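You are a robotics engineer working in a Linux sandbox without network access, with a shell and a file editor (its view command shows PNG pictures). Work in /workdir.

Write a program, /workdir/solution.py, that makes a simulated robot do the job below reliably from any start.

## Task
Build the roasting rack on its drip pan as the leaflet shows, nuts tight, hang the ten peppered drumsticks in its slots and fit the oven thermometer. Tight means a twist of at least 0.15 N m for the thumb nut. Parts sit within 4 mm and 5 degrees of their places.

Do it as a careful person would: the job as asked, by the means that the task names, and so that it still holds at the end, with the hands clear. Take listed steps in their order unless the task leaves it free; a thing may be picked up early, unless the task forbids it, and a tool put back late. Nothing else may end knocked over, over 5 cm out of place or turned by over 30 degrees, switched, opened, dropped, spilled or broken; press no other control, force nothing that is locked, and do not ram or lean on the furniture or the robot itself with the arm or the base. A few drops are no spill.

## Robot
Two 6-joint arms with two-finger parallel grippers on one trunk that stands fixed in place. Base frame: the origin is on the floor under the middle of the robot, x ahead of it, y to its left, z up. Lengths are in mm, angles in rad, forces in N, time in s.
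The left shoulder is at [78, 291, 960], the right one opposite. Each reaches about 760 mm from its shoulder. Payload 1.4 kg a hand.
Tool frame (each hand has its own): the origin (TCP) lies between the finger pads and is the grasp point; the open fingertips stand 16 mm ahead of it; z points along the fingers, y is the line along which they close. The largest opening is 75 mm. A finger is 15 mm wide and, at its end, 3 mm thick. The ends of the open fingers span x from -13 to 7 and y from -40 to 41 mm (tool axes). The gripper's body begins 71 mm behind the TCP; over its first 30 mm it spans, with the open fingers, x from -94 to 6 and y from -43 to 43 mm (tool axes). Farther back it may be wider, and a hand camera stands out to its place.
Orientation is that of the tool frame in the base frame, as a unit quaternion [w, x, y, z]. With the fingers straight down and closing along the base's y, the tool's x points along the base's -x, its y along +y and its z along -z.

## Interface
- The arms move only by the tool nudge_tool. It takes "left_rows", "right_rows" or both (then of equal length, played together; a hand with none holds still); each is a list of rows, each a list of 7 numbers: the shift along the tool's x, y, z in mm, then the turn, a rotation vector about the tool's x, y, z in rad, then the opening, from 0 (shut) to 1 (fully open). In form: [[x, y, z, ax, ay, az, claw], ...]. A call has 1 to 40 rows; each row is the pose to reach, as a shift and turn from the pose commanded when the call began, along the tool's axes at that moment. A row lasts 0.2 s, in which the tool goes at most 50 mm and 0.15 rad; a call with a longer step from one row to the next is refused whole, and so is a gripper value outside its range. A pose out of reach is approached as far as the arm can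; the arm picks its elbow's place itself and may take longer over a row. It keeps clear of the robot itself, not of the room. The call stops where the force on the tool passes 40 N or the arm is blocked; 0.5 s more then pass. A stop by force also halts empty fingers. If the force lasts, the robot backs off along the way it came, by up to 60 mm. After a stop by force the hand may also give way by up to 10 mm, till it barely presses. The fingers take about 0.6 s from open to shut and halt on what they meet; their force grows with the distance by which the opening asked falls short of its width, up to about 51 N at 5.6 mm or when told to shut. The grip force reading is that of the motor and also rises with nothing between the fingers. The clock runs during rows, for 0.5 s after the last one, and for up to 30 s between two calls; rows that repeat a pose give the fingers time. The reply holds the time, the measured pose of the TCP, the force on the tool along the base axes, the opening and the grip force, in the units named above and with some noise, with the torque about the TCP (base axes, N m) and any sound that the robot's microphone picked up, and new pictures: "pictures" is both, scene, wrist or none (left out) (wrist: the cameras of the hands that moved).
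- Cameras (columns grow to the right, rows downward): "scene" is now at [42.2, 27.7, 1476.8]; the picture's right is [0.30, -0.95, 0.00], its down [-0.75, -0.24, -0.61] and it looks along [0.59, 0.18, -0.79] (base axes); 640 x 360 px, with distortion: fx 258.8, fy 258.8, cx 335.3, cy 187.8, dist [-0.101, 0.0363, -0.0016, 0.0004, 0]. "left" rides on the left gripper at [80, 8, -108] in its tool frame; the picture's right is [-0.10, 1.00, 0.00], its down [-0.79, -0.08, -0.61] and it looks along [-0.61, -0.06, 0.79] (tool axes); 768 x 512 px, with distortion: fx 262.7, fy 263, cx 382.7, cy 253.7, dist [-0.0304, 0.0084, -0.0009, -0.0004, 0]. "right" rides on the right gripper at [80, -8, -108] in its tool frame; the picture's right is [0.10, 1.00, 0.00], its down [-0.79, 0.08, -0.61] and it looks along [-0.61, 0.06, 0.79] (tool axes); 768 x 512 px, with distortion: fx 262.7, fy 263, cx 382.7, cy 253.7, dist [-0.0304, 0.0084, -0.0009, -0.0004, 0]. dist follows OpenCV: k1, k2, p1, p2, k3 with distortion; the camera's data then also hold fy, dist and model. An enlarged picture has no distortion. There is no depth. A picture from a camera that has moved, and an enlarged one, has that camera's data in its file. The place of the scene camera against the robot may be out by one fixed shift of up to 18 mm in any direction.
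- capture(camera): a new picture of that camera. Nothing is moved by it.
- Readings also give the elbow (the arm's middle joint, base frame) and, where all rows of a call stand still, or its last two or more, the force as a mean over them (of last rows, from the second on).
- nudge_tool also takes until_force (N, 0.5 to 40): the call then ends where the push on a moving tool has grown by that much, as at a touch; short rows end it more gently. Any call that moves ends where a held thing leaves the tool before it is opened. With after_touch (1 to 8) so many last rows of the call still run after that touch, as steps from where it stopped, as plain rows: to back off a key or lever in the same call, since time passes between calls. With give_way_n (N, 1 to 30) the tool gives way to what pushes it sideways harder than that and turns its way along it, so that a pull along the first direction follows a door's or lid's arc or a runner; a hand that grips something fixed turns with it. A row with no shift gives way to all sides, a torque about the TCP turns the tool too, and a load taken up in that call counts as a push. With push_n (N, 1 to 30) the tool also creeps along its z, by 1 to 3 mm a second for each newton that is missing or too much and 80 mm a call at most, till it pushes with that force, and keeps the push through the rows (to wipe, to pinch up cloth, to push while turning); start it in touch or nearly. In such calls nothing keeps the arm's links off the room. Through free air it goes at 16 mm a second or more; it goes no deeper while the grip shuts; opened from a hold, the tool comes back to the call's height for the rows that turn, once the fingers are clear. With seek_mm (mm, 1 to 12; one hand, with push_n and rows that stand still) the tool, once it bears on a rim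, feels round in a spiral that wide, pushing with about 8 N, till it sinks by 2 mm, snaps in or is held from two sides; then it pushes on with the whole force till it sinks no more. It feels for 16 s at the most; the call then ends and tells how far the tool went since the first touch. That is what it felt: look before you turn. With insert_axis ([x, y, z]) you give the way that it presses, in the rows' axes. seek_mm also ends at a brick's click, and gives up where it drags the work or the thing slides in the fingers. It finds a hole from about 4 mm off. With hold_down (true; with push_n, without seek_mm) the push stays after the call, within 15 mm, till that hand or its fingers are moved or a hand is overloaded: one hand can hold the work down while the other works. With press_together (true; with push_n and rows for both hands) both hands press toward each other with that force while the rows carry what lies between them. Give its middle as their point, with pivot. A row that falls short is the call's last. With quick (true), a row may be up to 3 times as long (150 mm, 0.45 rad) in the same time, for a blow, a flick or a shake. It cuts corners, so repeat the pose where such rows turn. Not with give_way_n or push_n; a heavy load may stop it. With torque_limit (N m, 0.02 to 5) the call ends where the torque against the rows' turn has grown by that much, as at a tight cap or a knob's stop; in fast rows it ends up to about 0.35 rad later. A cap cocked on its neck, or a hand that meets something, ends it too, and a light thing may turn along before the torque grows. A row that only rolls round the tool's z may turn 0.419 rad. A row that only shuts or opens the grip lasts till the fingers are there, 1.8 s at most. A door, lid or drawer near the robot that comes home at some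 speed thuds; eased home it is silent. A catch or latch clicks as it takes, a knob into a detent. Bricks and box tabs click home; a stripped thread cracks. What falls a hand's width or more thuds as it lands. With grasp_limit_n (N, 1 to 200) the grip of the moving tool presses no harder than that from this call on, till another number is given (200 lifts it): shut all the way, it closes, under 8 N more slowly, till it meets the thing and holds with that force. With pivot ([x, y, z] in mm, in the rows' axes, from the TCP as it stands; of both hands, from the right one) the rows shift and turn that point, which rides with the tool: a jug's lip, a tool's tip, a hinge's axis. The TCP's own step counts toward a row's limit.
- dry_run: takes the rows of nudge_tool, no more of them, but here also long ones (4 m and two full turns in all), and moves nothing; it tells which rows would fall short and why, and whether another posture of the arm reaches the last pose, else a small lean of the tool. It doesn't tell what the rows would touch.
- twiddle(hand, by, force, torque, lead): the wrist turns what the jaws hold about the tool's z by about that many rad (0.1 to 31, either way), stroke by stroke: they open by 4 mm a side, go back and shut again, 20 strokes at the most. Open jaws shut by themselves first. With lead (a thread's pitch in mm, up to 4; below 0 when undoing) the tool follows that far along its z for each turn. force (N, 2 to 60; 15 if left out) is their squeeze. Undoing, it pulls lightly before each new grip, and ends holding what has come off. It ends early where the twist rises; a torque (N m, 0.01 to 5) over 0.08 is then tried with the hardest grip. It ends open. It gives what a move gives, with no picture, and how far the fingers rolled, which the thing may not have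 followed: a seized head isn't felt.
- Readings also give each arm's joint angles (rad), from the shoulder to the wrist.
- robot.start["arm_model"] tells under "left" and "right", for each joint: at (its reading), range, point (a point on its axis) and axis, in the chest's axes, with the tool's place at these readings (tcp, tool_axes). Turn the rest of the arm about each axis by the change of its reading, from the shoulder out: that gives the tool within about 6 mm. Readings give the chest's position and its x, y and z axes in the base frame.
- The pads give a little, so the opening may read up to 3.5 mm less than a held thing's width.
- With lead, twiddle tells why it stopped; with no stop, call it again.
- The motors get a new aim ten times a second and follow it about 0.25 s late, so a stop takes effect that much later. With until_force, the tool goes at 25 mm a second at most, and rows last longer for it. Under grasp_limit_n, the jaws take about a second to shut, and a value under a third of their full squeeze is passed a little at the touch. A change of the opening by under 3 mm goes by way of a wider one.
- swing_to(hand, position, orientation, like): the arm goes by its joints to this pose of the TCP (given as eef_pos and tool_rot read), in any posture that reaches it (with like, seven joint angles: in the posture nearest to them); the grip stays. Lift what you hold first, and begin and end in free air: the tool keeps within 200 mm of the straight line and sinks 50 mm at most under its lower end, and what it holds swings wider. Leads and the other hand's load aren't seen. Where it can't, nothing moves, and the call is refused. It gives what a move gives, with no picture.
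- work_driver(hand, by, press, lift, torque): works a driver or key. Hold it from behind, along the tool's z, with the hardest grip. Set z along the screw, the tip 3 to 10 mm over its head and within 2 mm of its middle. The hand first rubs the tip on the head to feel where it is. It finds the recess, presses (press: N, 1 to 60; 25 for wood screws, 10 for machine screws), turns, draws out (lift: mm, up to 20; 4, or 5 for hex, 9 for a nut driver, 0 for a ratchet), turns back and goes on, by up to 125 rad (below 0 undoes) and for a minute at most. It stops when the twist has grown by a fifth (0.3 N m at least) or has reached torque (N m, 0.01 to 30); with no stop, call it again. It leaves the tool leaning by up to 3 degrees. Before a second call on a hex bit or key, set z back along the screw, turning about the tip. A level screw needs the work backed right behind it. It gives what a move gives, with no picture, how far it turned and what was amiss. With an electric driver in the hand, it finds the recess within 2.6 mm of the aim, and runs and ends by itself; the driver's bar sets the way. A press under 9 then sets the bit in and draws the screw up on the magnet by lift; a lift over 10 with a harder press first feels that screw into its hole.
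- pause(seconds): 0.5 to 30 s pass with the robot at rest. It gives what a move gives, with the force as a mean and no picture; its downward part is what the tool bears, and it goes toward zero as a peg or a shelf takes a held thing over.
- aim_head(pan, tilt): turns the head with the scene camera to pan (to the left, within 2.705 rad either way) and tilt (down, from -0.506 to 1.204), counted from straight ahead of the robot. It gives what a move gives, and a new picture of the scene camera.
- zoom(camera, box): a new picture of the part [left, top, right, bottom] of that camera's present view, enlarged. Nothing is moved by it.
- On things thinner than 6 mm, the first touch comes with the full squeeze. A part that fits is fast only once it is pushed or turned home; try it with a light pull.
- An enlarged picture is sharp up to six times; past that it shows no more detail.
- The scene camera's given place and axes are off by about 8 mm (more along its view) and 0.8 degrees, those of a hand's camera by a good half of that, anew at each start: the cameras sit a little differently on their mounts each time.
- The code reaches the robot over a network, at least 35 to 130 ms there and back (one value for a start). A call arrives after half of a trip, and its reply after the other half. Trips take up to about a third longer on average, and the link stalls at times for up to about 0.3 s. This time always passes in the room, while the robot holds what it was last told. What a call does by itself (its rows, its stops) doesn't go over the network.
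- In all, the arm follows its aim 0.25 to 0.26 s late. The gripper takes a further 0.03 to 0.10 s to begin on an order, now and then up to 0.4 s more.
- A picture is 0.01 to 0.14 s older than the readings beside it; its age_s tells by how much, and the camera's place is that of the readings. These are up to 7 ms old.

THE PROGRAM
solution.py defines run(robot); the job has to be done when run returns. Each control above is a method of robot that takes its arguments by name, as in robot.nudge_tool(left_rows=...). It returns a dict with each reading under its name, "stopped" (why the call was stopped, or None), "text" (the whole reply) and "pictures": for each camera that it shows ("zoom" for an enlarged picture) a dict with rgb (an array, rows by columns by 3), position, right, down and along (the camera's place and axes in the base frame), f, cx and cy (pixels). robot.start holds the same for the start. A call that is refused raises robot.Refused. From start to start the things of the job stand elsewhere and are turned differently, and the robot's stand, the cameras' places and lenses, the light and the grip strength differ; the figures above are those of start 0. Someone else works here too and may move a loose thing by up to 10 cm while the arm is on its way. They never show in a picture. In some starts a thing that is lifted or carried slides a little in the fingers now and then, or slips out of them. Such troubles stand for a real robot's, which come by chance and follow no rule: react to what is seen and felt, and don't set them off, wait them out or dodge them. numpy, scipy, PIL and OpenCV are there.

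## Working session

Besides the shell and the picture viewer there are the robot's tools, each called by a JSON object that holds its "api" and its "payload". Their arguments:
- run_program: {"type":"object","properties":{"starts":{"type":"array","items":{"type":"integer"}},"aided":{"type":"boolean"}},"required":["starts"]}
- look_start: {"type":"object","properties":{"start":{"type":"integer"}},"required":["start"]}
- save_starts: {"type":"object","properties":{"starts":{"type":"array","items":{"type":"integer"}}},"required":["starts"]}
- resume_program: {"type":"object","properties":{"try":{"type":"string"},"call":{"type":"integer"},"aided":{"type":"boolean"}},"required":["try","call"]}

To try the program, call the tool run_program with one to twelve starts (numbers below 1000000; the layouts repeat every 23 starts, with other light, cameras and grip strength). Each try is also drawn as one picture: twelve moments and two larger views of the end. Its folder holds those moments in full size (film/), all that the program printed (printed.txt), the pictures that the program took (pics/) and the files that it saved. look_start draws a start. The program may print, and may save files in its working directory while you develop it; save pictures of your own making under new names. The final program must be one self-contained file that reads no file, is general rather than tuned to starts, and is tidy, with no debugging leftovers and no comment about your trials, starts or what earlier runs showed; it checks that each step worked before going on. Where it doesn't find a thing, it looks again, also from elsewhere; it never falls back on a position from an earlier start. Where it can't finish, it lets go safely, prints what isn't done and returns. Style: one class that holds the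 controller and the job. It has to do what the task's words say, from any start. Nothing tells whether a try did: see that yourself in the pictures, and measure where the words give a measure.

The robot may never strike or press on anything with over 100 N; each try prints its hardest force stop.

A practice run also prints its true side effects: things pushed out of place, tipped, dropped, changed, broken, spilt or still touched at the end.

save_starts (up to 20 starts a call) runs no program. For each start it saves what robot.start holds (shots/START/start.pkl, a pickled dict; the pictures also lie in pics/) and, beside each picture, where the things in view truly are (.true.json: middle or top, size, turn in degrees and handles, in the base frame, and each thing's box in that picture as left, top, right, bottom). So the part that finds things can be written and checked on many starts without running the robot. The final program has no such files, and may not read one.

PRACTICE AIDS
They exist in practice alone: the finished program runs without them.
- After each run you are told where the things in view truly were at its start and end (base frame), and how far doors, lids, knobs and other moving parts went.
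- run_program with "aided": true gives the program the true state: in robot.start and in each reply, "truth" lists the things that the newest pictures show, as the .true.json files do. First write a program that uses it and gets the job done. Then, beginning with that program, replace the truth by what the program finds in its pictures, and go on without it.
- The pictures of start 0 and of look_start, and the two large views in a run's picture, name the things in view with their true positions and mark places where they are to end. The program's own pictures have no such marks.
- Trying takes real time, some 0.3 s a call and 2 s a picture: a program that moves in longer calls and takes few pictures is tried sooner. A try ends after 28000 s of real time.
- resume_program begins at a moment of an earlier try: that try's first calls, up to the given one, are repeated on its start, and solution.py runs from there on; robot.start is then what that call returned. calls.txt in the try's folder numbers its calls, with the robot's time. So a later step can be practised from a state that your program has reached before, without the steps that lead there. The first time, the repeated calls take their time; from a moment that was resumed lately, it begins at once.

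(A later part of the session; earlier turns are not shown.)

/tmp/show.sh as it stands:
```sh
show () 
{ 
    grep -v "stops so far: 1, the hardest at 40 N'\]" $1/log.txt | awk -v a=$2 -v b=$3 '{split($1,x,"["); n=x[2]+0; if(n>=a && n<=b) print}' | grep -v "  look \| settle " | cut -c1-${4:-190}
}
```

```bash
cd /workdir/runs; . /tmp/show.sh; f(){ echo "== $1"; grep -v "stops so far" 024_start$1/log.txt | awk -F'[][ ]' -v a=$2 -v b=$3 '$2>=a && $2<=b' | grep -v " look \| ! " | cut -c1-${4:-170}; }; f 215 462 600; f 217 412 450; f 222 478 520; f 224 508 640
```

```text
== 215
[464 855s]   close True [  74.1 -231.8  768.5] t94 y93
[467 863s]   settle 2 [-0.7  0.8 -1. ]
[471 874s]   drawn to [  13.5 -266.8  768.5] t94 y93
[471 874s] PICK right drumstick [  13.5 -266.8  768.5] t94 y93 at 8.0 d8 h92 l6 r0 -> [-54. -44. 907.] t0 h90 l29 r0
[474 880s]   close True [  11.9 -261.3  766.9] t94 y99
[474 880s] PICK right drumstick [  11.9 -261.3  766.9] t94 y99 at 8.0 d8 h98 l5 r2 -> [-54. -44. 907.] t0 h90 l29 r0
[477 883s]   close True [  11.9 -261.3  766.9] t94 y99
[481 894s]   picked right [   8.9 -253.8  928.2] F [-6.6  1.1 -5.6] w 26.6
[482 894s]   hold 96 0.71 [ 0.7 -0.5 -1.2] [ 0.5 -0.1 -0.8] w 26.6 tilt 0.7
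[482 894s]   straight h90 l29 r0 -> h89 l29 r0 askew 0.5 kn [ 1.3 -0.4  6.2]
[484 897s]   hold 90 0.68 [-0.1 -0.1 -0.1] [ 0.5  0.5 -0.9] w 26.6 tilt 0.8
[484 897s]   straight h89 l29 r0 -> h90 l29 r0 askew 0.4 kn [ 1.1 -0.4  6.2]
[492 911s]   settle 3 [1.6 0.4 3.4]
[499 922s]   fitted drumstick scene 0.42 [-52.8 -44.7 907.7] off [ 1.2 -0.2  0.7] [-0.1 -0.2 -2.1] TRUE [([-52.0, -45.0, 858.0], 88.0, 0)]
[499 922s] STEP drumstick [-108.   -44.5  907. ]
[499 922s] PICK right drumstick [ 134.  -231.8  768.3] t93 y87 at -84.0 d4 h50 l37 r-1 -> [-108.  -44.  907.] t0 h90 l29 r0
[504 929s]   close True [ 132.4 -232.6  769.4] t93 y87
[508 940s]   settle 3 [-0.9  0.9 -0.6]
[510 947s] RECOVER <run_path>.Trouble: the right arm was stopped: stopped in row 4 (right hand): the held thing left the tool; the commanded pose is now the measured one 
[516 957s] STEP drumstick [-108.   -44.5  907. ]
[516 957s] PICK right drumstick [ 132.4 -232.6  769.4] t93 y87 at -84.0 d4 h50 l36 r-1 -> [-108.  -44.  907.] t0 h90 l29 r0
[521 964s]   close True [ 124.3 -230.   768.9] t93 y79
[525 975s]   settle 3 [ 0.4 -0.5  0.3]
[527 982s] RECOVER <run_path>.Trouble: the right arm was stopped: stopped in row 4 (right hand): the held thing left the tool; the commanded pose is now the measured one 
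[533 992s] STEP drumstick [-108.   -44.5  907. ]
[533 992s] PICK right drumstick [ 124.3 -230.   768.9] t93 y79 at -84.0 d4 h60 l37 r-1 -> [-108.  -44.  907.] t0 h90 l29 r0
[538 999s] RECOVER <run_path>.Trouble: a drumstick is no longer where it was ['insist', 'fit', 'fit', 'hang_drumstick', 'bring', 'reach_for', 'reach_for', 'close_look', '
[541 1006s] STEP drumstick [-108.   -44.5  907. ]
[541 1006s]   reclaim?
[544 1008s]   fitted drumstick scene 0.00 [-116.5  -46.6  906.2] off [-8.5 -2.1 -0.8] [-0.2  0.   1.9] TRUE [([-52.0, -45.0, 858.0], 88.0, 0)]
[558 1010s] stock drumstick 
[559 1021s]   aim_hand [ 124. -230.  769.] right
[560 1021s]   hand found drumstick [ 116.4 -228.9  768.3] t93 y66
[560 1021s] PICK right drumstick [ 116.4 -228.9  768.3] t93 y66 at -84.0 d4 h30 l27 r-2 -> [-108.  -44.  907.] t0 h90 l29 r0
[565 1026s]   close True [ 115.5 -229.8  768.7] t93 y67
[569 1041s] RECOVER <run_path>.Trouble: the right arm was stopped: stopped in row 13 (right hand): the held thing left the tool; the commanded pose is now the measured on
[575 1050s] STEP drumstick [-108.   -44.5  907. ]
[575 1050s] PICK right drumstick [ 115.5 -229.8  768.7] t93 y67 at -84.0 d4 h66 l36 r0 -> [-108.  -44.  907.] t0 h90 l29 r0
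[580 1057s] RECOVER <run_path>.Trouble: a drumstick is no longer where it was ['insist', 'fit', 'fit', 'hang_drumstick', 'bring', 'reach_for', 'reach_for', 'close_look', 
[583 1065s] STEP drumstick [-108.   -44.5  907. ]
[583 1065s]   reclaim?
[586 1067s]   fitted drumstick scene 0.00 [-117.   -48.5  906.7] off [-9.  -4.  -0.3] [-0.2 -0.1 -4.4] TRUE [([-52.0, -45.0, 858.0], 88.0, 0)]
[600 1069s] stock drumstick [   8.  -225.5  768.3] t93 y52
[600 1069s] PICK right drumstick [   8.  -225.5  768.3] t93 y52 at 8.0 d8 h52 l16 r0 -> [-108.  -44.  907.] t0 h90 l29 r0
== 217
[416 749s]   fitted drumstick scene 0.43 [-55.1 -44.3 907.6] off [-1.1  0.2  0.6] [ 0.1 -0.1 -8.5] TRUE [([-55.0, -43.0, 858.0], 93.0, 0)]
[416 749s] STEP drumstick [-108.   -44.5  907. ]
[416 749s] PICK right drumstick [ 133.4 -231.9  768.3] t93 y86 at -84.0 d4 h50 l27 r-1 -> [-108.  -44.  907.] t0 h90 l20 r0
[421 756s]   close True [ 132.7 -233.5  768.3] t93 y86
[425 767s] RECOVER <run_path>.Trouble: the right arm was stopped: stopped in row 5 (right hand): the held thing left the tool; the commanded pose is now the measured one 
[431 776s] STEP drumstick [-108.   -44.5  907. ]
[431 776s] PICK right drumstick [ 132.7 -233.5  768.3] t93 y86 at -84.0 d4 h-57 l32 r-1 -> [-108.  -44.  907.] t0 h90 l20 r0
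[436 782s]   close True [ 121.5 -230.4  768.6] t93 y79
[436 782s] PICK right drumstick [ 121.5 -230.4  768.6] t93 y79 at 8.0 d8 h79 l47 r-2 -> [-108.  -44.  907.] t0 h90 l20 r0
[439 790s]   close True [ 120.5 -234.1  768.8] t92 y78
[443 800s]   settle 3 [-0.6  1.2 -1.2]
[445 806s]   picked right [  62.6 -238.1  931.1] F [13.5  0.5  1.7] w 26.2
[446 806s]   hold 97 0.73 [ 4.5 -0.2  3.5] [-3.3 12.6  0.4] w 26.2 tilt 13.2
[446 806s]   straight h90 l20 r0 -> h89 l32 r-3 askew 0.1 kn [ 0.1 -0.6  7.8]
[450 810s]   hold 90 0.68 [-1.1  0.5  0.4] [-3.3  1.9  0.3] w 26.2 tilt 2.5
[450 810s]   straight h89 l32 r-3 -> h89 l34 r-2 askew 0.3 kn [-1.2 -0.5  8.3]
== 222
[479 862s]   fitted drumstick scene 0.43 [-56.2 -44.  907.4] off [-2.2  0.5  0.4] [ 0.1 -0.2 -5.8] TRUE [([-55.0, -43.0, 858.0], 93.0, 0)]
[479 862s] STEP drumstick [-108.   -44.5  907. ]
[479 862s] PICK right drumstick [ 134.2 -231.8  768.3] t93 y86 at -84.0 d4 h50 l27 r-1 -> [-108.  -44.  907.] t0 h90 l9 r0
[484 869s]   close True [ 132.5 -232.6  768.6] t93 y86
[488 879s]   settle 3 [-1.6  0.1 -2.2]
[490 887s] RECOVER <run_path>.Trouble: the right arm was stopped: stopped in row 9 (right hand): the held thing left the tool; the commanded pose is now the measured one 
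[496 896s] STEP drumstick [-108.   -44.5  907. ]
[496 896s] PICK right drumstick [ 132.5 -232.6  768.6] t93 y86 at -84.0 d4 h-57 l42 r-1 -> [-108.  -44.  907.] t0 h90 l9 r0
[501 903s] RECOVER <run_path>.Trouble: a drumstick is no longer where it was ['insist', 'fit', 'fit', 'hang_drumstick', 'bring', 'reach_for', 'reach_for', 'close_look', '
[504 911s] STEP drumstick [-108.   -44.5  907. ]
[504 911s]   reclaim?
[507 912s]   fitted drumstick scene 0.00 [-117.3  -51.   906.2] off [-9.3 -6.5 -0.8] [ 0.1 -0.2 -2.7] TRUE [([-55.0, -43.0, 858.0], 93.0, 0)]
== 224
[508 934s]   fitted drumstick scene 0.47 [-53.3 -43.8 908.3] off [0.7 0.7 1.3] [ 0.1 -0.2  5.2] TRUE [([-52.0, -44.0, 858.0], 89.0, 0)]
[508 934s] STEP drumstick [-108.   -44.5  907. ]
[508 934s] PICK right drumstick [ 133.2 -232.   768.3] t93 y87 at -84.0 d4 h50 l27 r-1 -> [-108.  -44.  907.] t0 h90 l20 r0
[513 940s]   close True [ 131.9 -234.   768.1] t94 y86
[516 948s]   settle 2 [0.5 0.2 0.5]
[518 955s] RECOVER <run_path>.Trouble: the right arm was stopped: stopped in row 4 (right hand): the held thing left the tool; the commanded pose is now the measured one 
[524 964s] STEP drumstick [-108.   -44.5  907. ]
[524 964s] PICK right drumstick [ 131.9 -234.   768.1] t94 y86 at -84.0 d4 h68 l26 r-1 -> [-108.  -44.  907.] t0 h90 l20 r0
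[529 971s] RECOVER <run_path>.Trouble: a drumstick is no longer where it was ['insist', 'fit', 'fit', 'hang_drumstick', 'bring', 'reach_for', 'reach_for', 'close_look', '
[532 980s] STEP drumstick [-108.   -44.5  907. ]
[532 980s]   reclaim?
[535 981s]   fitted drumstick scene 0.00 [-116.5  -46.5  906.1] off [-8.5 -2.  -0.9] [ 0.1 -0.1 -5.7] TRUE [([-52.0, -44.0, 858.0], 89.0, 0)]
[543 983s] stock drumstick [ 160.  -171.5  768.3] t93 y-102
[543 983s] PICK right drumstick [ 160.  -171.5  768.3] t93 y-102 at -84.0 d4 h60 l42 r0 -> [-108.  -44.  907.] t0 h90 l20 r0
[548 994s] RECOVER <run_path>.Trouble: a drumstick is no longer where it was ['insist', 'fit', 'fit', 'hang_drumstick', 'bring', 'reach_for', 'reach_for', 'close_look', '
[551 1003s] STEP drumstick [-108.   -44.5  907. ]
[551 1003s]   reclaim?
[554 1005s]   fitted drumstick scene 0.00 [-116.9  -42.8  906.3] off [-8.9  1.7 -0.7] [-0.1 -0.1 -3.4] TRUE [([-52.0, -44.0, 858.0], 89.0, 0)]
[562 1007s] stock drumstick 
[563 1016s]   aim_hand [ 132. -234.  768.] right
[566 1018s]   hand found drumstick [ 121.8 -232.   768.5] t93 y78
[566 1018s] PICK right drumstick [ 121.8 -232.   768.5] t93 y78 at 8.0 d8 h78 l47 r0 -> [-108.  -44.  907.] t0 h90 l20 r0
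[571 1024s] RECOVER <run_path>.Trouble: a drumstick is no longer where it was ['insist', 'fit', 'fit', 'hang_drumstick', 'bring', 'reach_for', 'reach_for', 'close_look', 
[574 1032s] STEP drumstick [-108.   -44.5  907. ]
[574 1032s]   reclaim?
[577 1034s]   fitted drumstick scene 0.00 [-117.5  -46.5  907.7] off [-9.5 -2.   0.7] [ 0.  -0.1 -9.2] TRUE [([-52.0, -44.0, 858.0], 89.0, 0)]
[585 1035s] stock drumstick 
[586 1045s]   aim_hand [ 132. -234.  768.] right
[589 1046s]   hand found drumstick [ 123.3 -230.   768.6] t93 y78
[589 1046s] PICK right drumstick [ 123.3 -230.   768.6] t93 y78 at 8.0 d8 h78 l46 r0 -> [-108.  -44.  907.] t0 h90 l20 r0
[594 1052s] RECOVER <run_path>.Trouble: a drumstick is no longer where it was ['insist', 'fit', 'fit', 'hang_drumstick', 'bring', 'reach_for', 'reach_for', 'close_look', 
[597 1060s] STEP drumstick [-108.   -44.5  907. ]
[597 1060s]   reclaim?
[600 1062s]   fitted drumstick scene 0.00 [-116.1  -46.9  906. ] off [-8.1 -2.4 -1. ] [ 0.  -0.  -2.5] TRUE [([-52.0, -44.0, 858.0], 89.0, 0)]
[608 1064s] stock drumstick 
[609 1073s]   aim_hand [ 160. -172.  768.] right
[612 1075s]   hand found drumstick [ 125.  -234.3  767.5] t93 y81
[612 1075s] PICK right drumstick [ 125.  -234.3  767.5] t93 y81 at -84.0 d4 h45 l27 r-1 -> [-108.  -44.  907.] t0 h90 l20 r0
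[617 1082s]   close True [ 121.9 -233.6  769.1] t95 y77
[623 1098s]   drawn to [   1.9 -233.6  769.1] t95 y77
[623 1098s] PICK right drumstick [   1.9 -233.6  769.1] t95 y77 at 8.0 d8 h77 l25 r0 -> [-108.  -44.  907.] t0 h90 l20 r0
[628 1102s]   close True [  10.5 -226.2  768.5] t93 y60
[628 1102s] PICK right drumstick [  10.5 -226.2  768.5] t93 y60 at 8.0 d8 h60 l26 r0 -> [-108.  -44.  907.] t0 h90 l20 r0
[633 1106s]   close True [  11.9 -225.1  768.5] t93 y61
[636 1114s]   settle 2 [0.6 0.3 0.5]
[638 1120s]   picked right [  17.9 -215.6  932.2] F [-0.9  0.9 -5. ] w 26.1
[639 1120s]   hold 88 0.67 [ 3.  -0.3  0.8] [ 0.3 15.5 -0.2] w 26.1 tilt 15.4
[639 1120s]   straight h90 l20 r0 -> h90 l25 r0 askew 0.0 kn [ 0.3 -0.2  7.4]
```

```bash
cd /workdir/src; wc -l *.py; cat g_handle.py
```

```text
   286 a_geo.py
   196 b_vis.py
   452 c_parts.py
   294 d_arm.py
   246 e_look.py
   241 f_find.py
   458 g_handle.py
   158 h_job.py
     4 z_run.py
  2335 total

    # Handling

    def backed_off(self, tools, distance):
        """Tool poses drawn back, half along the fingers and half upward."""
        return shifted(tools, distance * unit(UP - tools[..., :3, 2]))

    def standing_off(self, hand, tool):
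        """The tool pose drawn back so far that the hand is well clear of everything, if it can be."""
        tools = self.backed_off(tool, np.array([[50], [65], [80], [95]]))
        joints, gaps = self.solve(hand, tools), np.full(len(tools), -np.inf)
        reached = self.margin(hand, joints) > 0.04
        if reached.any():
            gaps[reached] = self.clearance(hand, joints[reached], self.boxes(), self.arms[hand].opening)
        return tools[np.argmax(np.minimum(gaps, 14))]

    def awkwardness(self, tools):
        """The camera has to look down on the work, and level jaws are best."""
        return 30 * np.maximum(tools[..., 2, :3] @ CAMERA_AXIS + 0.4, 0) ** 2 + 2 * np.abs(tools[..., 2, 1])

    def hold_costs(self, kind, poses, skip=(), rise=32, taking=False):
        """For each pose of a part, and each hold of either hand: the cost of that hold, and the tool's pose."""
        holds = kind.holds
        alike = poses[:, None] @ frame(axes=spin(2, np.arange(kind.alike) * 2 * np.pi / kind.alike))
        tools = alike[:, None] @ (holds.takes if taking else holds.tools)[:, None]
        widths = np.broadcast_to(holds.widths[:, None], tools.shape[:3])
        likely = (tools[..., 2, 2] < -0.1) & (np.abs(tools[..., 2, 1]) < 0.72) & np.isfinite(holds.costs)[:, None]
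        boxes, results = self.boxes(skip=skip), []
        for hand in HANDS:
            costs = np.full(tools.shape[:3], np.inf)
            for k, width in zip(*grid(np.arange(len(poses)), np.unique(holds.widths))):
                chosen = likely[k] & (widths[k] == width)
                if chosen.any():
                    some = tools[k, chosen]
                    ways = np.stack([shifted(some, 2 * (width < 5) * UP), shifted(some, rise * UP), self.backed_off(some, 50)], 1)
                    hidden = sum(~in_sight(middle_of(kind, poses[k]), placed(self.backed_off(some, back), [CAMERA_PLACE])[:, 0], boxes)
                                 for back in (50, 80))
                    strain = self.strain(hand, ways, boxes, width + JAW_ROOM, spare=0.012 if taking else 0.07)
                    costs[k, chosen] = strain + self.awkwardness(some) + kind.roll_cost * np.abs(some[:, 2, 1]) + (3 if taking else 1.5) * hidden
            best = costs.argmin(2)
            results.append((costs.min(2) + holds.costs / 2, np.take_along_axis(tools, best[..., None, None, None], 2)[:, :, 0]))
        return [np.concatenate(each, 1) for each in zip(*results)]

    def slot_strain(self, hand, tools, goal, skip=()):
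        ways = np.stack([shifted(tools, 7 * UP), shifted(tools, (0, 60 * np.sign(goal[1, 3]), 9)), self.backed_off(tools, 50)], 1)
        return self.strain(hand, ways, self.boxes(skip=skip), 28 + JAW_ROOM) + self.awkwardness(tools)

    def slot_costs(self, goal, skip):
        """The same for a drumstick in its slot. It swings in the fingers, so every hold leads to the hand's best pose."""
        heading, lean = grid(np.arange(0, 360, 7.5) * DEG, np.arange(0, 80, 10) * DEG)
        tools = knuckle_holds(knuckle_of(goal), heading, lean)
        costs = np.array([self.slot_strain(hand, tools, goal, skip) for hand in HANDS]) + 3 * np.abs(np.cos(heading))
        count = len(DRUMSTICK.holds.costs)
        return np.repeat(costs.min(1), count)[None], np.repeat(tools[costs.argmin(1)], count, 0)[None]

    def straightened(self, hand, goal, tool):
        """A tool pose at a slot, turned from this one, as far as there is room, till the held drumstick hangs straight."""
        self.check_hold(hand)
        righting, shares = np.cross((tool @ self.arms[hand].hold)[:3, 2], UP), np.linspace(0, 1, 9)
        tools = np.array([self.carrying(hand, goal, nudged(tool, np.r_[0, 0, 0, share * righting])) for share in shares])
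        return tools[np.argmin(self.slot_strain(hand, tools, goal) + (righting @ righting) * ((1 - shares) / 0.035) ** 2)]

    def stops(self, kind, goal):
        """Poses in which a part can be set down, away from a goal."""
        if kind is LEG:
            return np.array([socket for socket in SOCKETS if np.linalg.norm(socket - goal) > 10
                             and not self.occupant(LEG, socket) and not self.occupant(LEG, socket, fitted=False)])
        if kind not in (NUT, THERMOMETER):
            return ()
        spots = np.vstack([self.ground((-120, -520), (121, -519), 30), self.ground((-120, -390), (121, 391), 30)])
        spots = spots[spots[:, 2] < PAN_FLOOR]
        spots = spots[distances(spots + 12 * UP, self.boxes(skip=("ground", "robot"))) > (40 if kind is NUT else 70)]
        for spot, gap in [(goal[:3, 3], 170)] + [(spot, 55) for _, spot in self.vain_spots]:
            spots = spots[np.linalg.norm(spots - spot, axis=1) > gap]
        chosen = []
        for hand, out in zip(*grid(HANDS, (260, 360, 460))) if len(spots) else ():
            reach = np.linalg.norm(spots[:, :2] - self.shoulder(hand)[:2, 3], axis=1)
            chosen.append(np.argmin(np.abs(reach - out) + 0.15 * np.abs(spots[:, 1]) + 500 * (spots[:, 1] * MIRROR[hand] > 0)))
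        poses = [posed(kind, spot + height * UP, spin(2, heading * DEG) @ spin(1, tilt * DEG))
                 for spot in spots[sorted(set(chosen))] for tilt, height, headings in kind.rests[:3]
                 for heading in range(0, 360, 30 if tilt % 180 else 360)]
        return np.array(poses + [frame((x, 0, PLATE_TOP)) for x in (-100, -55, 55) if kind is NUT and self.plate_boxes()])

    def next_move(self, kind, goal):
        """The first move that takes a part to a goal.

        Where no one hold serves well all the way, the part is set down at stops and taken anew."""
        astray = self.occupant(kind, goal, fitted=False)
        parts, skip = ([astray], (astray,)) if astray else (self.known(kind), ())
        if not parts:
            raise Trouble("no %s is in sight" % kind.name)
        taking, tools = map(np.concatenate, zip(*(self.hold_costs(kind, part.pose[None], (part,), taking=True) for part in parts)))
        if kind is DRUMSTICK:
            (onward,), (ends,) = self.slot_costs(goal, skip)
            taking += [[20.0 * (part.pose[1, 3] * goal[1, 3] < 0)] for part in parts]
            if astray:
                taking, tools = self.slot_costs(shifted(astray.pose, 3 * UP), skip)
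        else:
            (onward,), (ends,) = self.hold_costs(kind, goal[None], skip, kind.depth + 14)
            onward += kind.end_on_cost * np.tile(end_on(kind, inverse(kind.holds.tools)), 2)
        places, final = np.repeat(goal[None], len(onward), 0), np.tile((kind is not DRUMSTICK) | (kind.holds.heights == KNUCKLE), 2)
        stops = self.stops(kind, goal)
        if len(stops) and taking.min() + onward.min() + 2 * REGRASP_COST < (taking + onward).min():
            costs, halts = self.hold_costs(kind, stops, rise=45 if kind is LEG else 32)
            # A part that is set down a step or two off its resting tilt settles by itself.
            runs, offsets = np.arange(len(onward)).reshape(-1, 36), np.array([0] if kind is LEG else [0, 1, -1, 2, -2])
            steps, askew = np.array([np.roll(runs, offset, 1).ravel() for offset in offsets]), 3 * offsets[:, None] ** 2
            for _ in range(3):
                setting = costs[:, steps] + askew + (costs + onward).min(1)[:, None, None] + REGRASP_COST
                stop, step = np.divmod(setting.reshape(-1, len(onward)).argmin(0), len(offsets))
                better = np.flatnonzero(setting.min((0, 1)) < onward)
                onward[better], places[better], final[better] = setting.min((0, 1))[better], stops[stop[better]], False
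                ends[better] = halts[stop[better], steps[step[better], better]]
        which, best = divmod(np.argmin(taking + onward), len(onward))
        if taking[which, best] + onward[best] == np.inf:
            return self.clearing_move(parts)
        return planned(parts[which], best, tools[which, best], ends[best], places[best], final[best])

    def move_aside(self, part, place):
        """A move that takes a small loose part away from a place, if there is one."""
        stops = self.stops(part.kind, place)
        if len(stops):
            (taking,), (tools,) = self.hold_costs(part.kind, part.pose[None], (part,), taking=True)
            costs, halts = self.hold_costs(part.kind, stops)
            stop, best = divmod(np.argmin(costs + taking), len(taking))
            if costs[stop, best] + taking[best] < np.inf:
                return planned(part, best, tools[best], halts[stop, best], stops[stop], False)
        return None

    def clearing_move(self, blocked):
        """A move that takes a small loose part out of the way of one of these parts."""
        for part in blocked:
            for other in self.known(THERMOMETER) + self.known(NUT):
                near = other is not part and np.linalg.norm(middle_of(other.kind, other.pose) - part.pose[:3, 3]) < 140
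                move = near and self.move_aside(other, part.pose)
                if move:
                    return move
        for part in blocked:
            self.give_up(part)
        raise Trouble("no %s is within reach" % blocked[0].kind.name)

    def lift_way(self, move, pose):
        """Tool poses that lift a part off its pose. A drumstick is drawn up over its thick end till it hangs,
        with the hand leaning a little less than it will at the slot."""
        hand, kind, tool = move.hand, move.part.kind, self.tool(move.hand)
        if kind is not DRUMSTICK or pose[2, 2] > 0.7:
            return self.reachable(hand, shifted(tool, np.linspace(0, kind.lift, kind.lift // 8 + 2)[:, None] * UP))
        knuckle = knuckle_of(pose)
        inward, outward = unit((self.shoulder(hand)[:3, 3] - knuckle) * [1, 1, 0]), unit(pose[:3, 2] * [-1, -1, 0])
        pull, aside, lean = grid((0, 30, 60, 90), np.arange(-30, 31, 15) * DEG, np.arange(-10, 60, 10) * DEG)
        ends = knuckle_holds(knuckle + 75 * outward + 162 * UP + pull[:, None] * inward, heading_of(tool) + aside, lean)
        changes = np.array([difference(end, tool) for end in ends])
        ways = np.array([[nudged(tool, change * share ** np.array([1.6, 1.6, 1, 1, 1, 1])) for share in np.linspace(0, 1, 17)]
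                         for change in changes])
        costs = self.strain(hand, ways[:, 4::2], self.boxes(), 28, least=0.5)
        costs += pull / 40 + 2 * np.abs(aside) + 4 * np.abs(lean + 0.12 - lean_of(move.end))
        if costs.min() == np.inf:
            raise Trouble("there is no room to lift a drumstick")
        return ways[costs.argmin()]

    def reach_for(self, move):
        """Brings the open fingers round a part as planned; False if it turns out to lie elsewhere."""
        hand, part, kind = move.hand, move.part, move.part.kind
        arm, before = self.arms[hand], part.pose
        self.park(but=hand)
        arm.opening = move.width + JAW_ROOM
        self.travel(hand, self.standing_off(hand, move.tool))
        if not self.close_look(hand, part):
            return False
        grip = frame(move.height * UP)
        shift, (old, new) = (part.pose @ grip - before @ grip)[:3, 3], (before[:3, 2], part.pose[:3, 2])
        if np.linalg.norm(shift) > 10 or old @ new < np.cos(9 * DEG):
            return False
        yaw = np.cross(old, new)[2] if abs(old[2]) < 0.9 else difference(part.pose, before)[5] * (kind.alike < 8)
        tool = nudged(move.tool, np.r_[shift * [1, 1, 1 if kind is NUT else 0.5], 0, 0, yaw])
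        self.slide(hand, self.backed_off(tool, 8), step=12)
        self.settle(hand, tool, 1.5)
        if move.width < 5 and (part.pose @ grip)[2, 3] < MAT_TOP + 10:
            # For a thin part that lies this low, the fingers go right down to the ground, half shut.
            self.set_jaws(hand, move.width + 7)
            self.slide(hand, shifted(tool, -4 * UP), step=2, learn=0)
        return True

    def pick_up(self, move):
        """Grips and lifts the part between the fingers."""
        hand, part, kind = move.hand, move.part, move.part.kind
        arm, grip = self.arms[hand], frame(move.height * UP)
        width = self.set_jaws(hand, 0, kind.squeeze)
        if not -4.5 < width - move.width < 3 or width < 0.4:
            self.forget([part] if width < 0.3 * move.width else [])
            raise Trouble("the fingers shut to %.1f mm on a %s" % (width, kind.name))
        # The pads centre the part and square it up.
        hold = inverse(self.tool(hand)) @ part.pose @ grip
        hold[1, 3] = 0
        squared = hold[1, :3] * (np.abs(hold[1, :3]) > 0.7 if kind is LEG or abs(hold[1, 2]) > 0.7 else [1, 1, 0])
        arm.hold = nudged(hold, np.r_[0, 0, 0, np.cross(hold[:3, :3] @ squared, [0, 1, 0])]) @ inverse(grip)
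        arm.source, part.pose = part.pose, None
        try:
            arm.lifted = self.lift_way(move, arm.source)
        except Trouble:
            part.pose = arm.source
            raise
        arm.part, arm.grip_width = part, width
        self.follow(hand, self.solve(hand, arm.lifted))
        self.check_grip(hand)

    def draw_aside(self, move):
        """Draws a drumstick that cannot be taken by its knuckle along the mat, by its thick end, to where it can."""
        hand, part = move.hand, move.part
        length, heading = grid((70, 120), np.arange(0, 360, 30) * DEG)
        ways = np.linspace(0, 1, 7)[1:, None] * (length[:, None] * spin(2, heading)[:, :, 0])[:, None]
        tool, balls = self.tool(hand), part_balls(DRUMSTICK, part.pose)
        costs = self.strain(hand, shifted(tool, ways[:, ::-1]), self.boxes(skip=(part,)), move.width + JAW_ROOM, least=0.5, spare=0.012)
        costs += self.hold_costs(DRUMSTICK, shifted(part.pose, ways[:, -1]), (part,), taking=True)[0].min(1)
        swept = ways[:, :, None] + balls[:, :3]
        costs[(distances(swept, self.boxes(skip=("ground", part))) - balls[:, 3]).min((1, 2)) < 8] = np.inf
        costs[(np.abs(swept[:, -1, :, :2]) > MAT_HALF).any((1, 2))] += 30
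        if costs.min() == np.inf:
            raise Trouble("there is no room to draw a drumstick aside")
        self.set_jaws(hand, 0, DRUMSTICK.squeeze)
        self.slide(hand, shifted(tool, ways[costs.argmin(), -1] + 2 * UP), step=10, learn=0)
        part.pose = shifted(part.pose, ways[costs.argmin(), -1])
        self.draw_back(hand)

    def check_grip(self, hand):
        arm = self.arms[hand]
        if arm.width < 0.6 * arm.grip_width:
            kind = arm.part.kind
            self.forget([arm.part])
            arm.part, self.obstacles["fallen back"] = None, part_boxes(kind, arm.source)
            raise Trouble("a %s slipped out of the fingers" % kind.name)

    def carrying(self, hand, place, tool):
        """The tool pose, near this one, that puts the held part at a place."""
        arm = self.arms[hand]
        if arm.part.kind is DRUMSTICK:
            return shifted(tool, knuckle_of(place) - knuckle_of(tool @ arm.hold))
        sector = 2 * np.pi / arm.part.kind.alike
        about = (inverse(place) @ tool @ arm.hold)[:2, :2]
        about = np.arctan2(about[1, 0] - about[0, 1], about[0, 0] + about[1, 1])
        about = about if sector < 0.5 else np.round(about / sector) * sector
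        return place @ frame(axes=spin(2, about)) @ inverse(arm.hold)

    def let_go(self, hand, pose, fitted=False):
        """Opens the fingers, with the arm's push taken off first, and draws the hand back. Returns the part."""
        arm = self.arms[hand]
        self.slide(hand, self.tool(hand), learn=0)
        part, arm.part = arm.part, None
        part.pose, part.fitted = pose, fitted
        self.draw_back(hand)
        return part

    def draw_back(self, hand):
        arm = self.arms[hand]
        if arm.opening == 0:
            self.set_jaws(hand, arm.width + JAW_ROOM, 200)
        tool = self.tool(hand)
        length = np.linalg.norm(self.standing_off(hand, tool) - tool)
        way = self.backed_off(tool, np.r_[0, 4, np.arange(14, length, 14), length][:, None])
        self.follow(hand, self.solve(hand, self.reachable(hand, way)))

    def set_down(self, hand, tool, place):
        self.travel(hand, shifted(tool, 25 * UP))
        self.check_grip(hand)
        self.look(hand)
        self.slide(hand, shifted(tool, -3 * UP), step=4, learn=0)
        self.let_go(hand, place)

    def hovering(self, hand, place, tool, variety):
        """A tool pose from which the held part and its place show side by side."""
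        kind, tool = self.arms[hand].part.kind, self.carrying(hand, place, tool)
        inward, across = -unit(place[:3, 3] * [1, 1, 0]), unit(tool[:3, 1] * [1, 1, 0])
        aside = np.copysign(26, across @ inward) * across + 20 * (inward - across * (across @ inward))
        share, gap = grid((0, 0.5, 1) if kind is LEG else (0,), np.linspace(8, kind.hover, 6))
        tools = shifted(tool, share[:, None] * aside + (kind.depth + gap[:, None]) * UP)
        joints = self.solve(hand, tools)
        free = self.margin(hand, joints) > 0.03
        free[free] = self.clearance(hand, joints[free], self.boxes(), self.arms[hand].width) > 3
        return tools[np.argmax(free * (gap + 30 * share + variety * self.random.random(len(gap))))]

    def sink(self, hand, tool, depth):
        """From just over the mouth, lowers the held part as long as it gives way. If it is stopped early, it is lifted out again."""
        arm = self.arms[hand]
        place = tool @ arm.hold
        levels = [depth + 4, *np.linspace(depth - 7, -6, int(depth / 22) + 2)]
        for start, end, step, lag in zip(levels, levels[1:], (2.5, 5, 5, 5, 5), (3.6, 9, 9, 9, 9)):
            self.plumb(hand, tool, start, end, step)
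            self.check_grip(hand)
            height = (self.held(hand) - place)[2, 3]
            if height > end + lag:
                break
        sunk = height < min(depth / 2, 13)
        if sunk and arm.part.kind is NUT:
            self.check_hold(hand)
            *aside, height = (self.held(hand) - place)[:3, 3]
            sunk = height < 0.6 * depth and np.hypot(*aside) < 3.2
        if not sunk:
            self.plumb(hand, tool, end, depth + 7, 7)
        return sunk

    def mate(self, hand, place, tool):
        """Lowers the held part into or over its place; where it is stopped at the mouth, it is lifted and tried elsewhere."""
        arm, depth, misses = self.arms[hand], self.arms[hand].part.kind.depth, []
        for attempt in range(arm.part.kind.tries):
            self.travel(hand, self.hovering(hand, place, tool, 20 * attempt))
            tip = arm.hold[:3, 3]
            view = self.check_hold(hand)
            misses = misses if np.linalg.norm(arm.hold[:3, 3] - tip) < 2 else []
            seat = self.sight_mouth(hand, view, place)
            self.glide(hand, shifted(self.carrying(hand, seat, tool), (depth + 9) * UP))
            for _ in range(4):
                guess = best_guess(self.random, seat[:3, 3] - view.pose[:3, 3], np.zeros((1, 3)), misses)
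                tool = self.carrying(hand, nudged(seat, guess), tool)
                self.settle(hand, shifted(tool, (depth + 4) * UP), 0.6, [arm.hold[:3, 3]], height=0.25)
                misses.append([(self.held(hand) - seat)[:2, 3]])
                if self.sink(hand, tool, depth):
                    return
        raise Trouble("a %s does not go into its place" % arm.part.kind.name)

    def bring(self, kind, goal):
        """Picks up a part with a hold that serves at the goal; returns the hand and the tool's pose there."""
        for _ in range(10):
            move = self.next_move(kind, goal)
            if not self.reach_for(move):
                continue
            if move.part.kind is DRUMSTICK and not move.final:
                self.draw_aside(move)
                continue
            self.pick_up(move)
            if move.final:
                return move.hand, move.end
            if move.part.kind is LEG:
                self.mate(move.hand, move.place, move.end)
                self.let_go(move.hand, move.place)
            else:
                self.set_down(move.hand, move.end, move.place)
        raise Trouble("a %s cannot be got into a hold that serves" % kind.name)

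    def put_back(self, hand):
        """Returns the held part to where it was taken from."""
        arm = self.arms[hand]
        self.check_grip(hand)
        if arm.part.kind is LEG and arm.source[2, 2] > 0.9:
            self.mate(hand, arm.source, arm.lifted[0])
        else:
            self.glide(hand, arm.lifted[-1])
            self.follow(hand, self.solve(hand, arm.lifted[::-1]), learn=0)
        self.let_go(hand, arm.source)

    def recover(self):
        """Gets both hands empty and clear of the work."""
        for hand, arm in self.arms.items():
            arm.spurned.append(arm.aim)
            for _ in range(2):
                with suppress(*self.troubles):
                    if arm.part is not None:
                        self.put_back(hand)
            if arm.part is not None:
                self.forget([arm.part])
                arm.part = None
            with suppress(*self.troubles):
                if arm.opening == 0 or self.clearance(hand, self.joints(hand), self.boxes(), arm.width) < 10:
                    self.draw_back(hand)
        with suppress(*self.troubles):
            self.park()
            if "pan" in self.obstacles and "unexplored" not in self.obstacles:
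                self.survey(RACK)
        self.obstacles.pop("fallen back", None)

    # Screwing

    def stroke_plan(self, nut, seat):
        """The hand, its lean and the two headings of the longest clockwise stroke round a nut on its stud."""
        plans = []
        for hand, lean in zip(*grid(HANDS, np.arange(0, 70, 10) * DEG)):
            way = seat[:3, 3] - self.shoulder(hand)[:3, 3]
            headings = np.arctan2(way[1], way[0]) + np.arange(93, -94, -3) * DEG
            ways = shifted(nut_holds(seat, headings, lean)[:, None], np.array([[4], [12]]) * UP)
            free = np.isfinite(self.strain(hand, ways, self.boxes(skip=(nut,)), NUT_OPENING, least=3))
            free &= self.margin(hand, self.solve(hand, ways)).min(1) > 0.12
            plans += [Record(hand=str(hand), seat=seat, drift=np.zeros(3), lean=lean, step=0.24 if lean else 0.4,
                             first=headings[start], last=headings[end - 1])
                      for start, end in np.flatnonzero(np.diff(np.r_[0, free, 0])).reshape(-1, 2) if end > start + 5]
        if not plans:
            raise Trouble("no hand can turn a nut")
        return max(plans, key=lambda plan: plan.first - plan.last - 0.8 * plan.lean)

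    def go_round(self, plan, start, end, step, **options):
        """Swings the tool round a nut from one heading to another."""
        headings = start + (end - start) * eased(int(abs(end - start) / step) + 1)
        self.follow(plan.hand, self.solve(plan.hand, nut_holds(shifted(plan.seat, plan.drift), headings, plan.lean)), **options)

    def follow_nut(self, plan, nut, angle):
        """After a stroke by this angle: counts it, and takes the middle of the strokes toward where the nut has drawn the hand."""
        if not 18 < self.arms[plan.hand].width < 28:
            raise Trouble("the fingers miss a nut")
        nut.pose = shifted(nut.pose, (0.08 - angle) / (2 * np.pi) * THREAD_PITCH * UP)
        drawn = placed(self.tool(plan.hand), [(-2, 0, 9)])[0] - plan.seat[:3, 3]
        plan.drift = np.clip(plan.drift + 0.4 * (drawn - plan.drift) * [1, 1, 0], -4, 4)

    def swing_back(self, plan):
        here = plan.first + (heading_of(self.tool(plan.hand)) - plan.first + 1.5 * np.pi) % (2 * np.pi) - 1.5 * np.pi
        self.go_round(plan, here, plan.first, plan.step, quick=True, opening=NUT_OPENING, grasp_limit_n=200)

    def run_down(self, plan, nut):
        """Turns a nut down till it is nearly seated, in quick strokes with a grip that would slip on a seated one."""
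        while True:
            angle = min(plan.first - plan.last, (nut.pose[2, 3] - PLATE_TOP - LAST_THREAD) / THREAD_PITCH * 2 * np.pi)
            if angle < 0.25:
                return
            try:
                self.go_round(plan, plan.first, plan.first - angle, plan.step, learn=0, quick=True, opening=0, grasp_limit_n=RUNNING_SQUEEZE)
            except Trouble:
                return self.swing_back(plan)
            self.follow_nut(plan, nut, angle)
            self.swing_back(plan)

    def test_stroke(self, plan, nut, idle=None):
        """A slow stroke, which gives the twist read at each of its steps.

        Without the twists of an idle stroke it is idle itself; with them it grips, and ends once the nut resists."""
        hand, twists = plan.hand, []
        headings = np.linspace(plan.first, max(plan.last, plan.first - 1.3), 4)
        self.settle(hand, nut_holds(shifted(plan.seat, plan.drift), plan.first, plan.lean), 1.5, tries=2)
        if idle is not None:
            self.set_jaws(hand, 0, TESTING_SQUEEZE)
        for k, (start, end) in enumerate(zip(headings, headings[1:])):
            self.go_round(plan, start, end, 0.13, learn=0)
            twists.append(self.arms[hand].torque[2])
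            if idle is not None and twists[k] > idle[k] + TIGHT_TWIST:
                break
        if idle is not None:
            self.follow_nut(plan, nut, plan.first - end)
        self.swing_back(plan)
        return np.array(twists)

    def tighten(self, nut, seat):
        """Runs a nut down its stud, and turns it on until, twice in a row, it resists a twist well over the one asked for."""
        plan = self.stroke_plan(nut, seat)
        hand, start = plan.hand, nut_holds(seat, plan.first, plan.lean)
        self.park(but=hand)
        self.arms[hand].opening = NUT_OPENING
        self.travel(hand, self.backed_off(start, 32))
        self.look(hand)
        self.slide(hand, shifted(start, 6 * UP), step=8)
        idle, resisted = self.test_stroke(plan, nut), 0
        while resisted < 2 and nut.pose[2, 3] > PLATE_TOP - 2 * THREAD_PITCH:
            if not resisted:
                self.run_down(plan, nut)
            twists = self.test_stroke(plan, nut, idle)
            resisted = resisted + 1 if twists[-1] > idle[len(twists) - 1] + TIGHT_TWIST else 0
        nut.pose, nut.tight = seat, resisted == 2
        self.draw_back(hand)
        height = self.confirm(nut, seat).pose[2, 3] - PLATE_TOP
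        if height > 3 or not nut.tight:
            # A nut that is still high and turns freely has not caught the thread, and is put on anew.
            nut.pose, nut.fitted, nut.tight = shifted(seat, height * UP), nut.tight or height < 4.5, False
            raise Trouble("a nut does not come tight")
```

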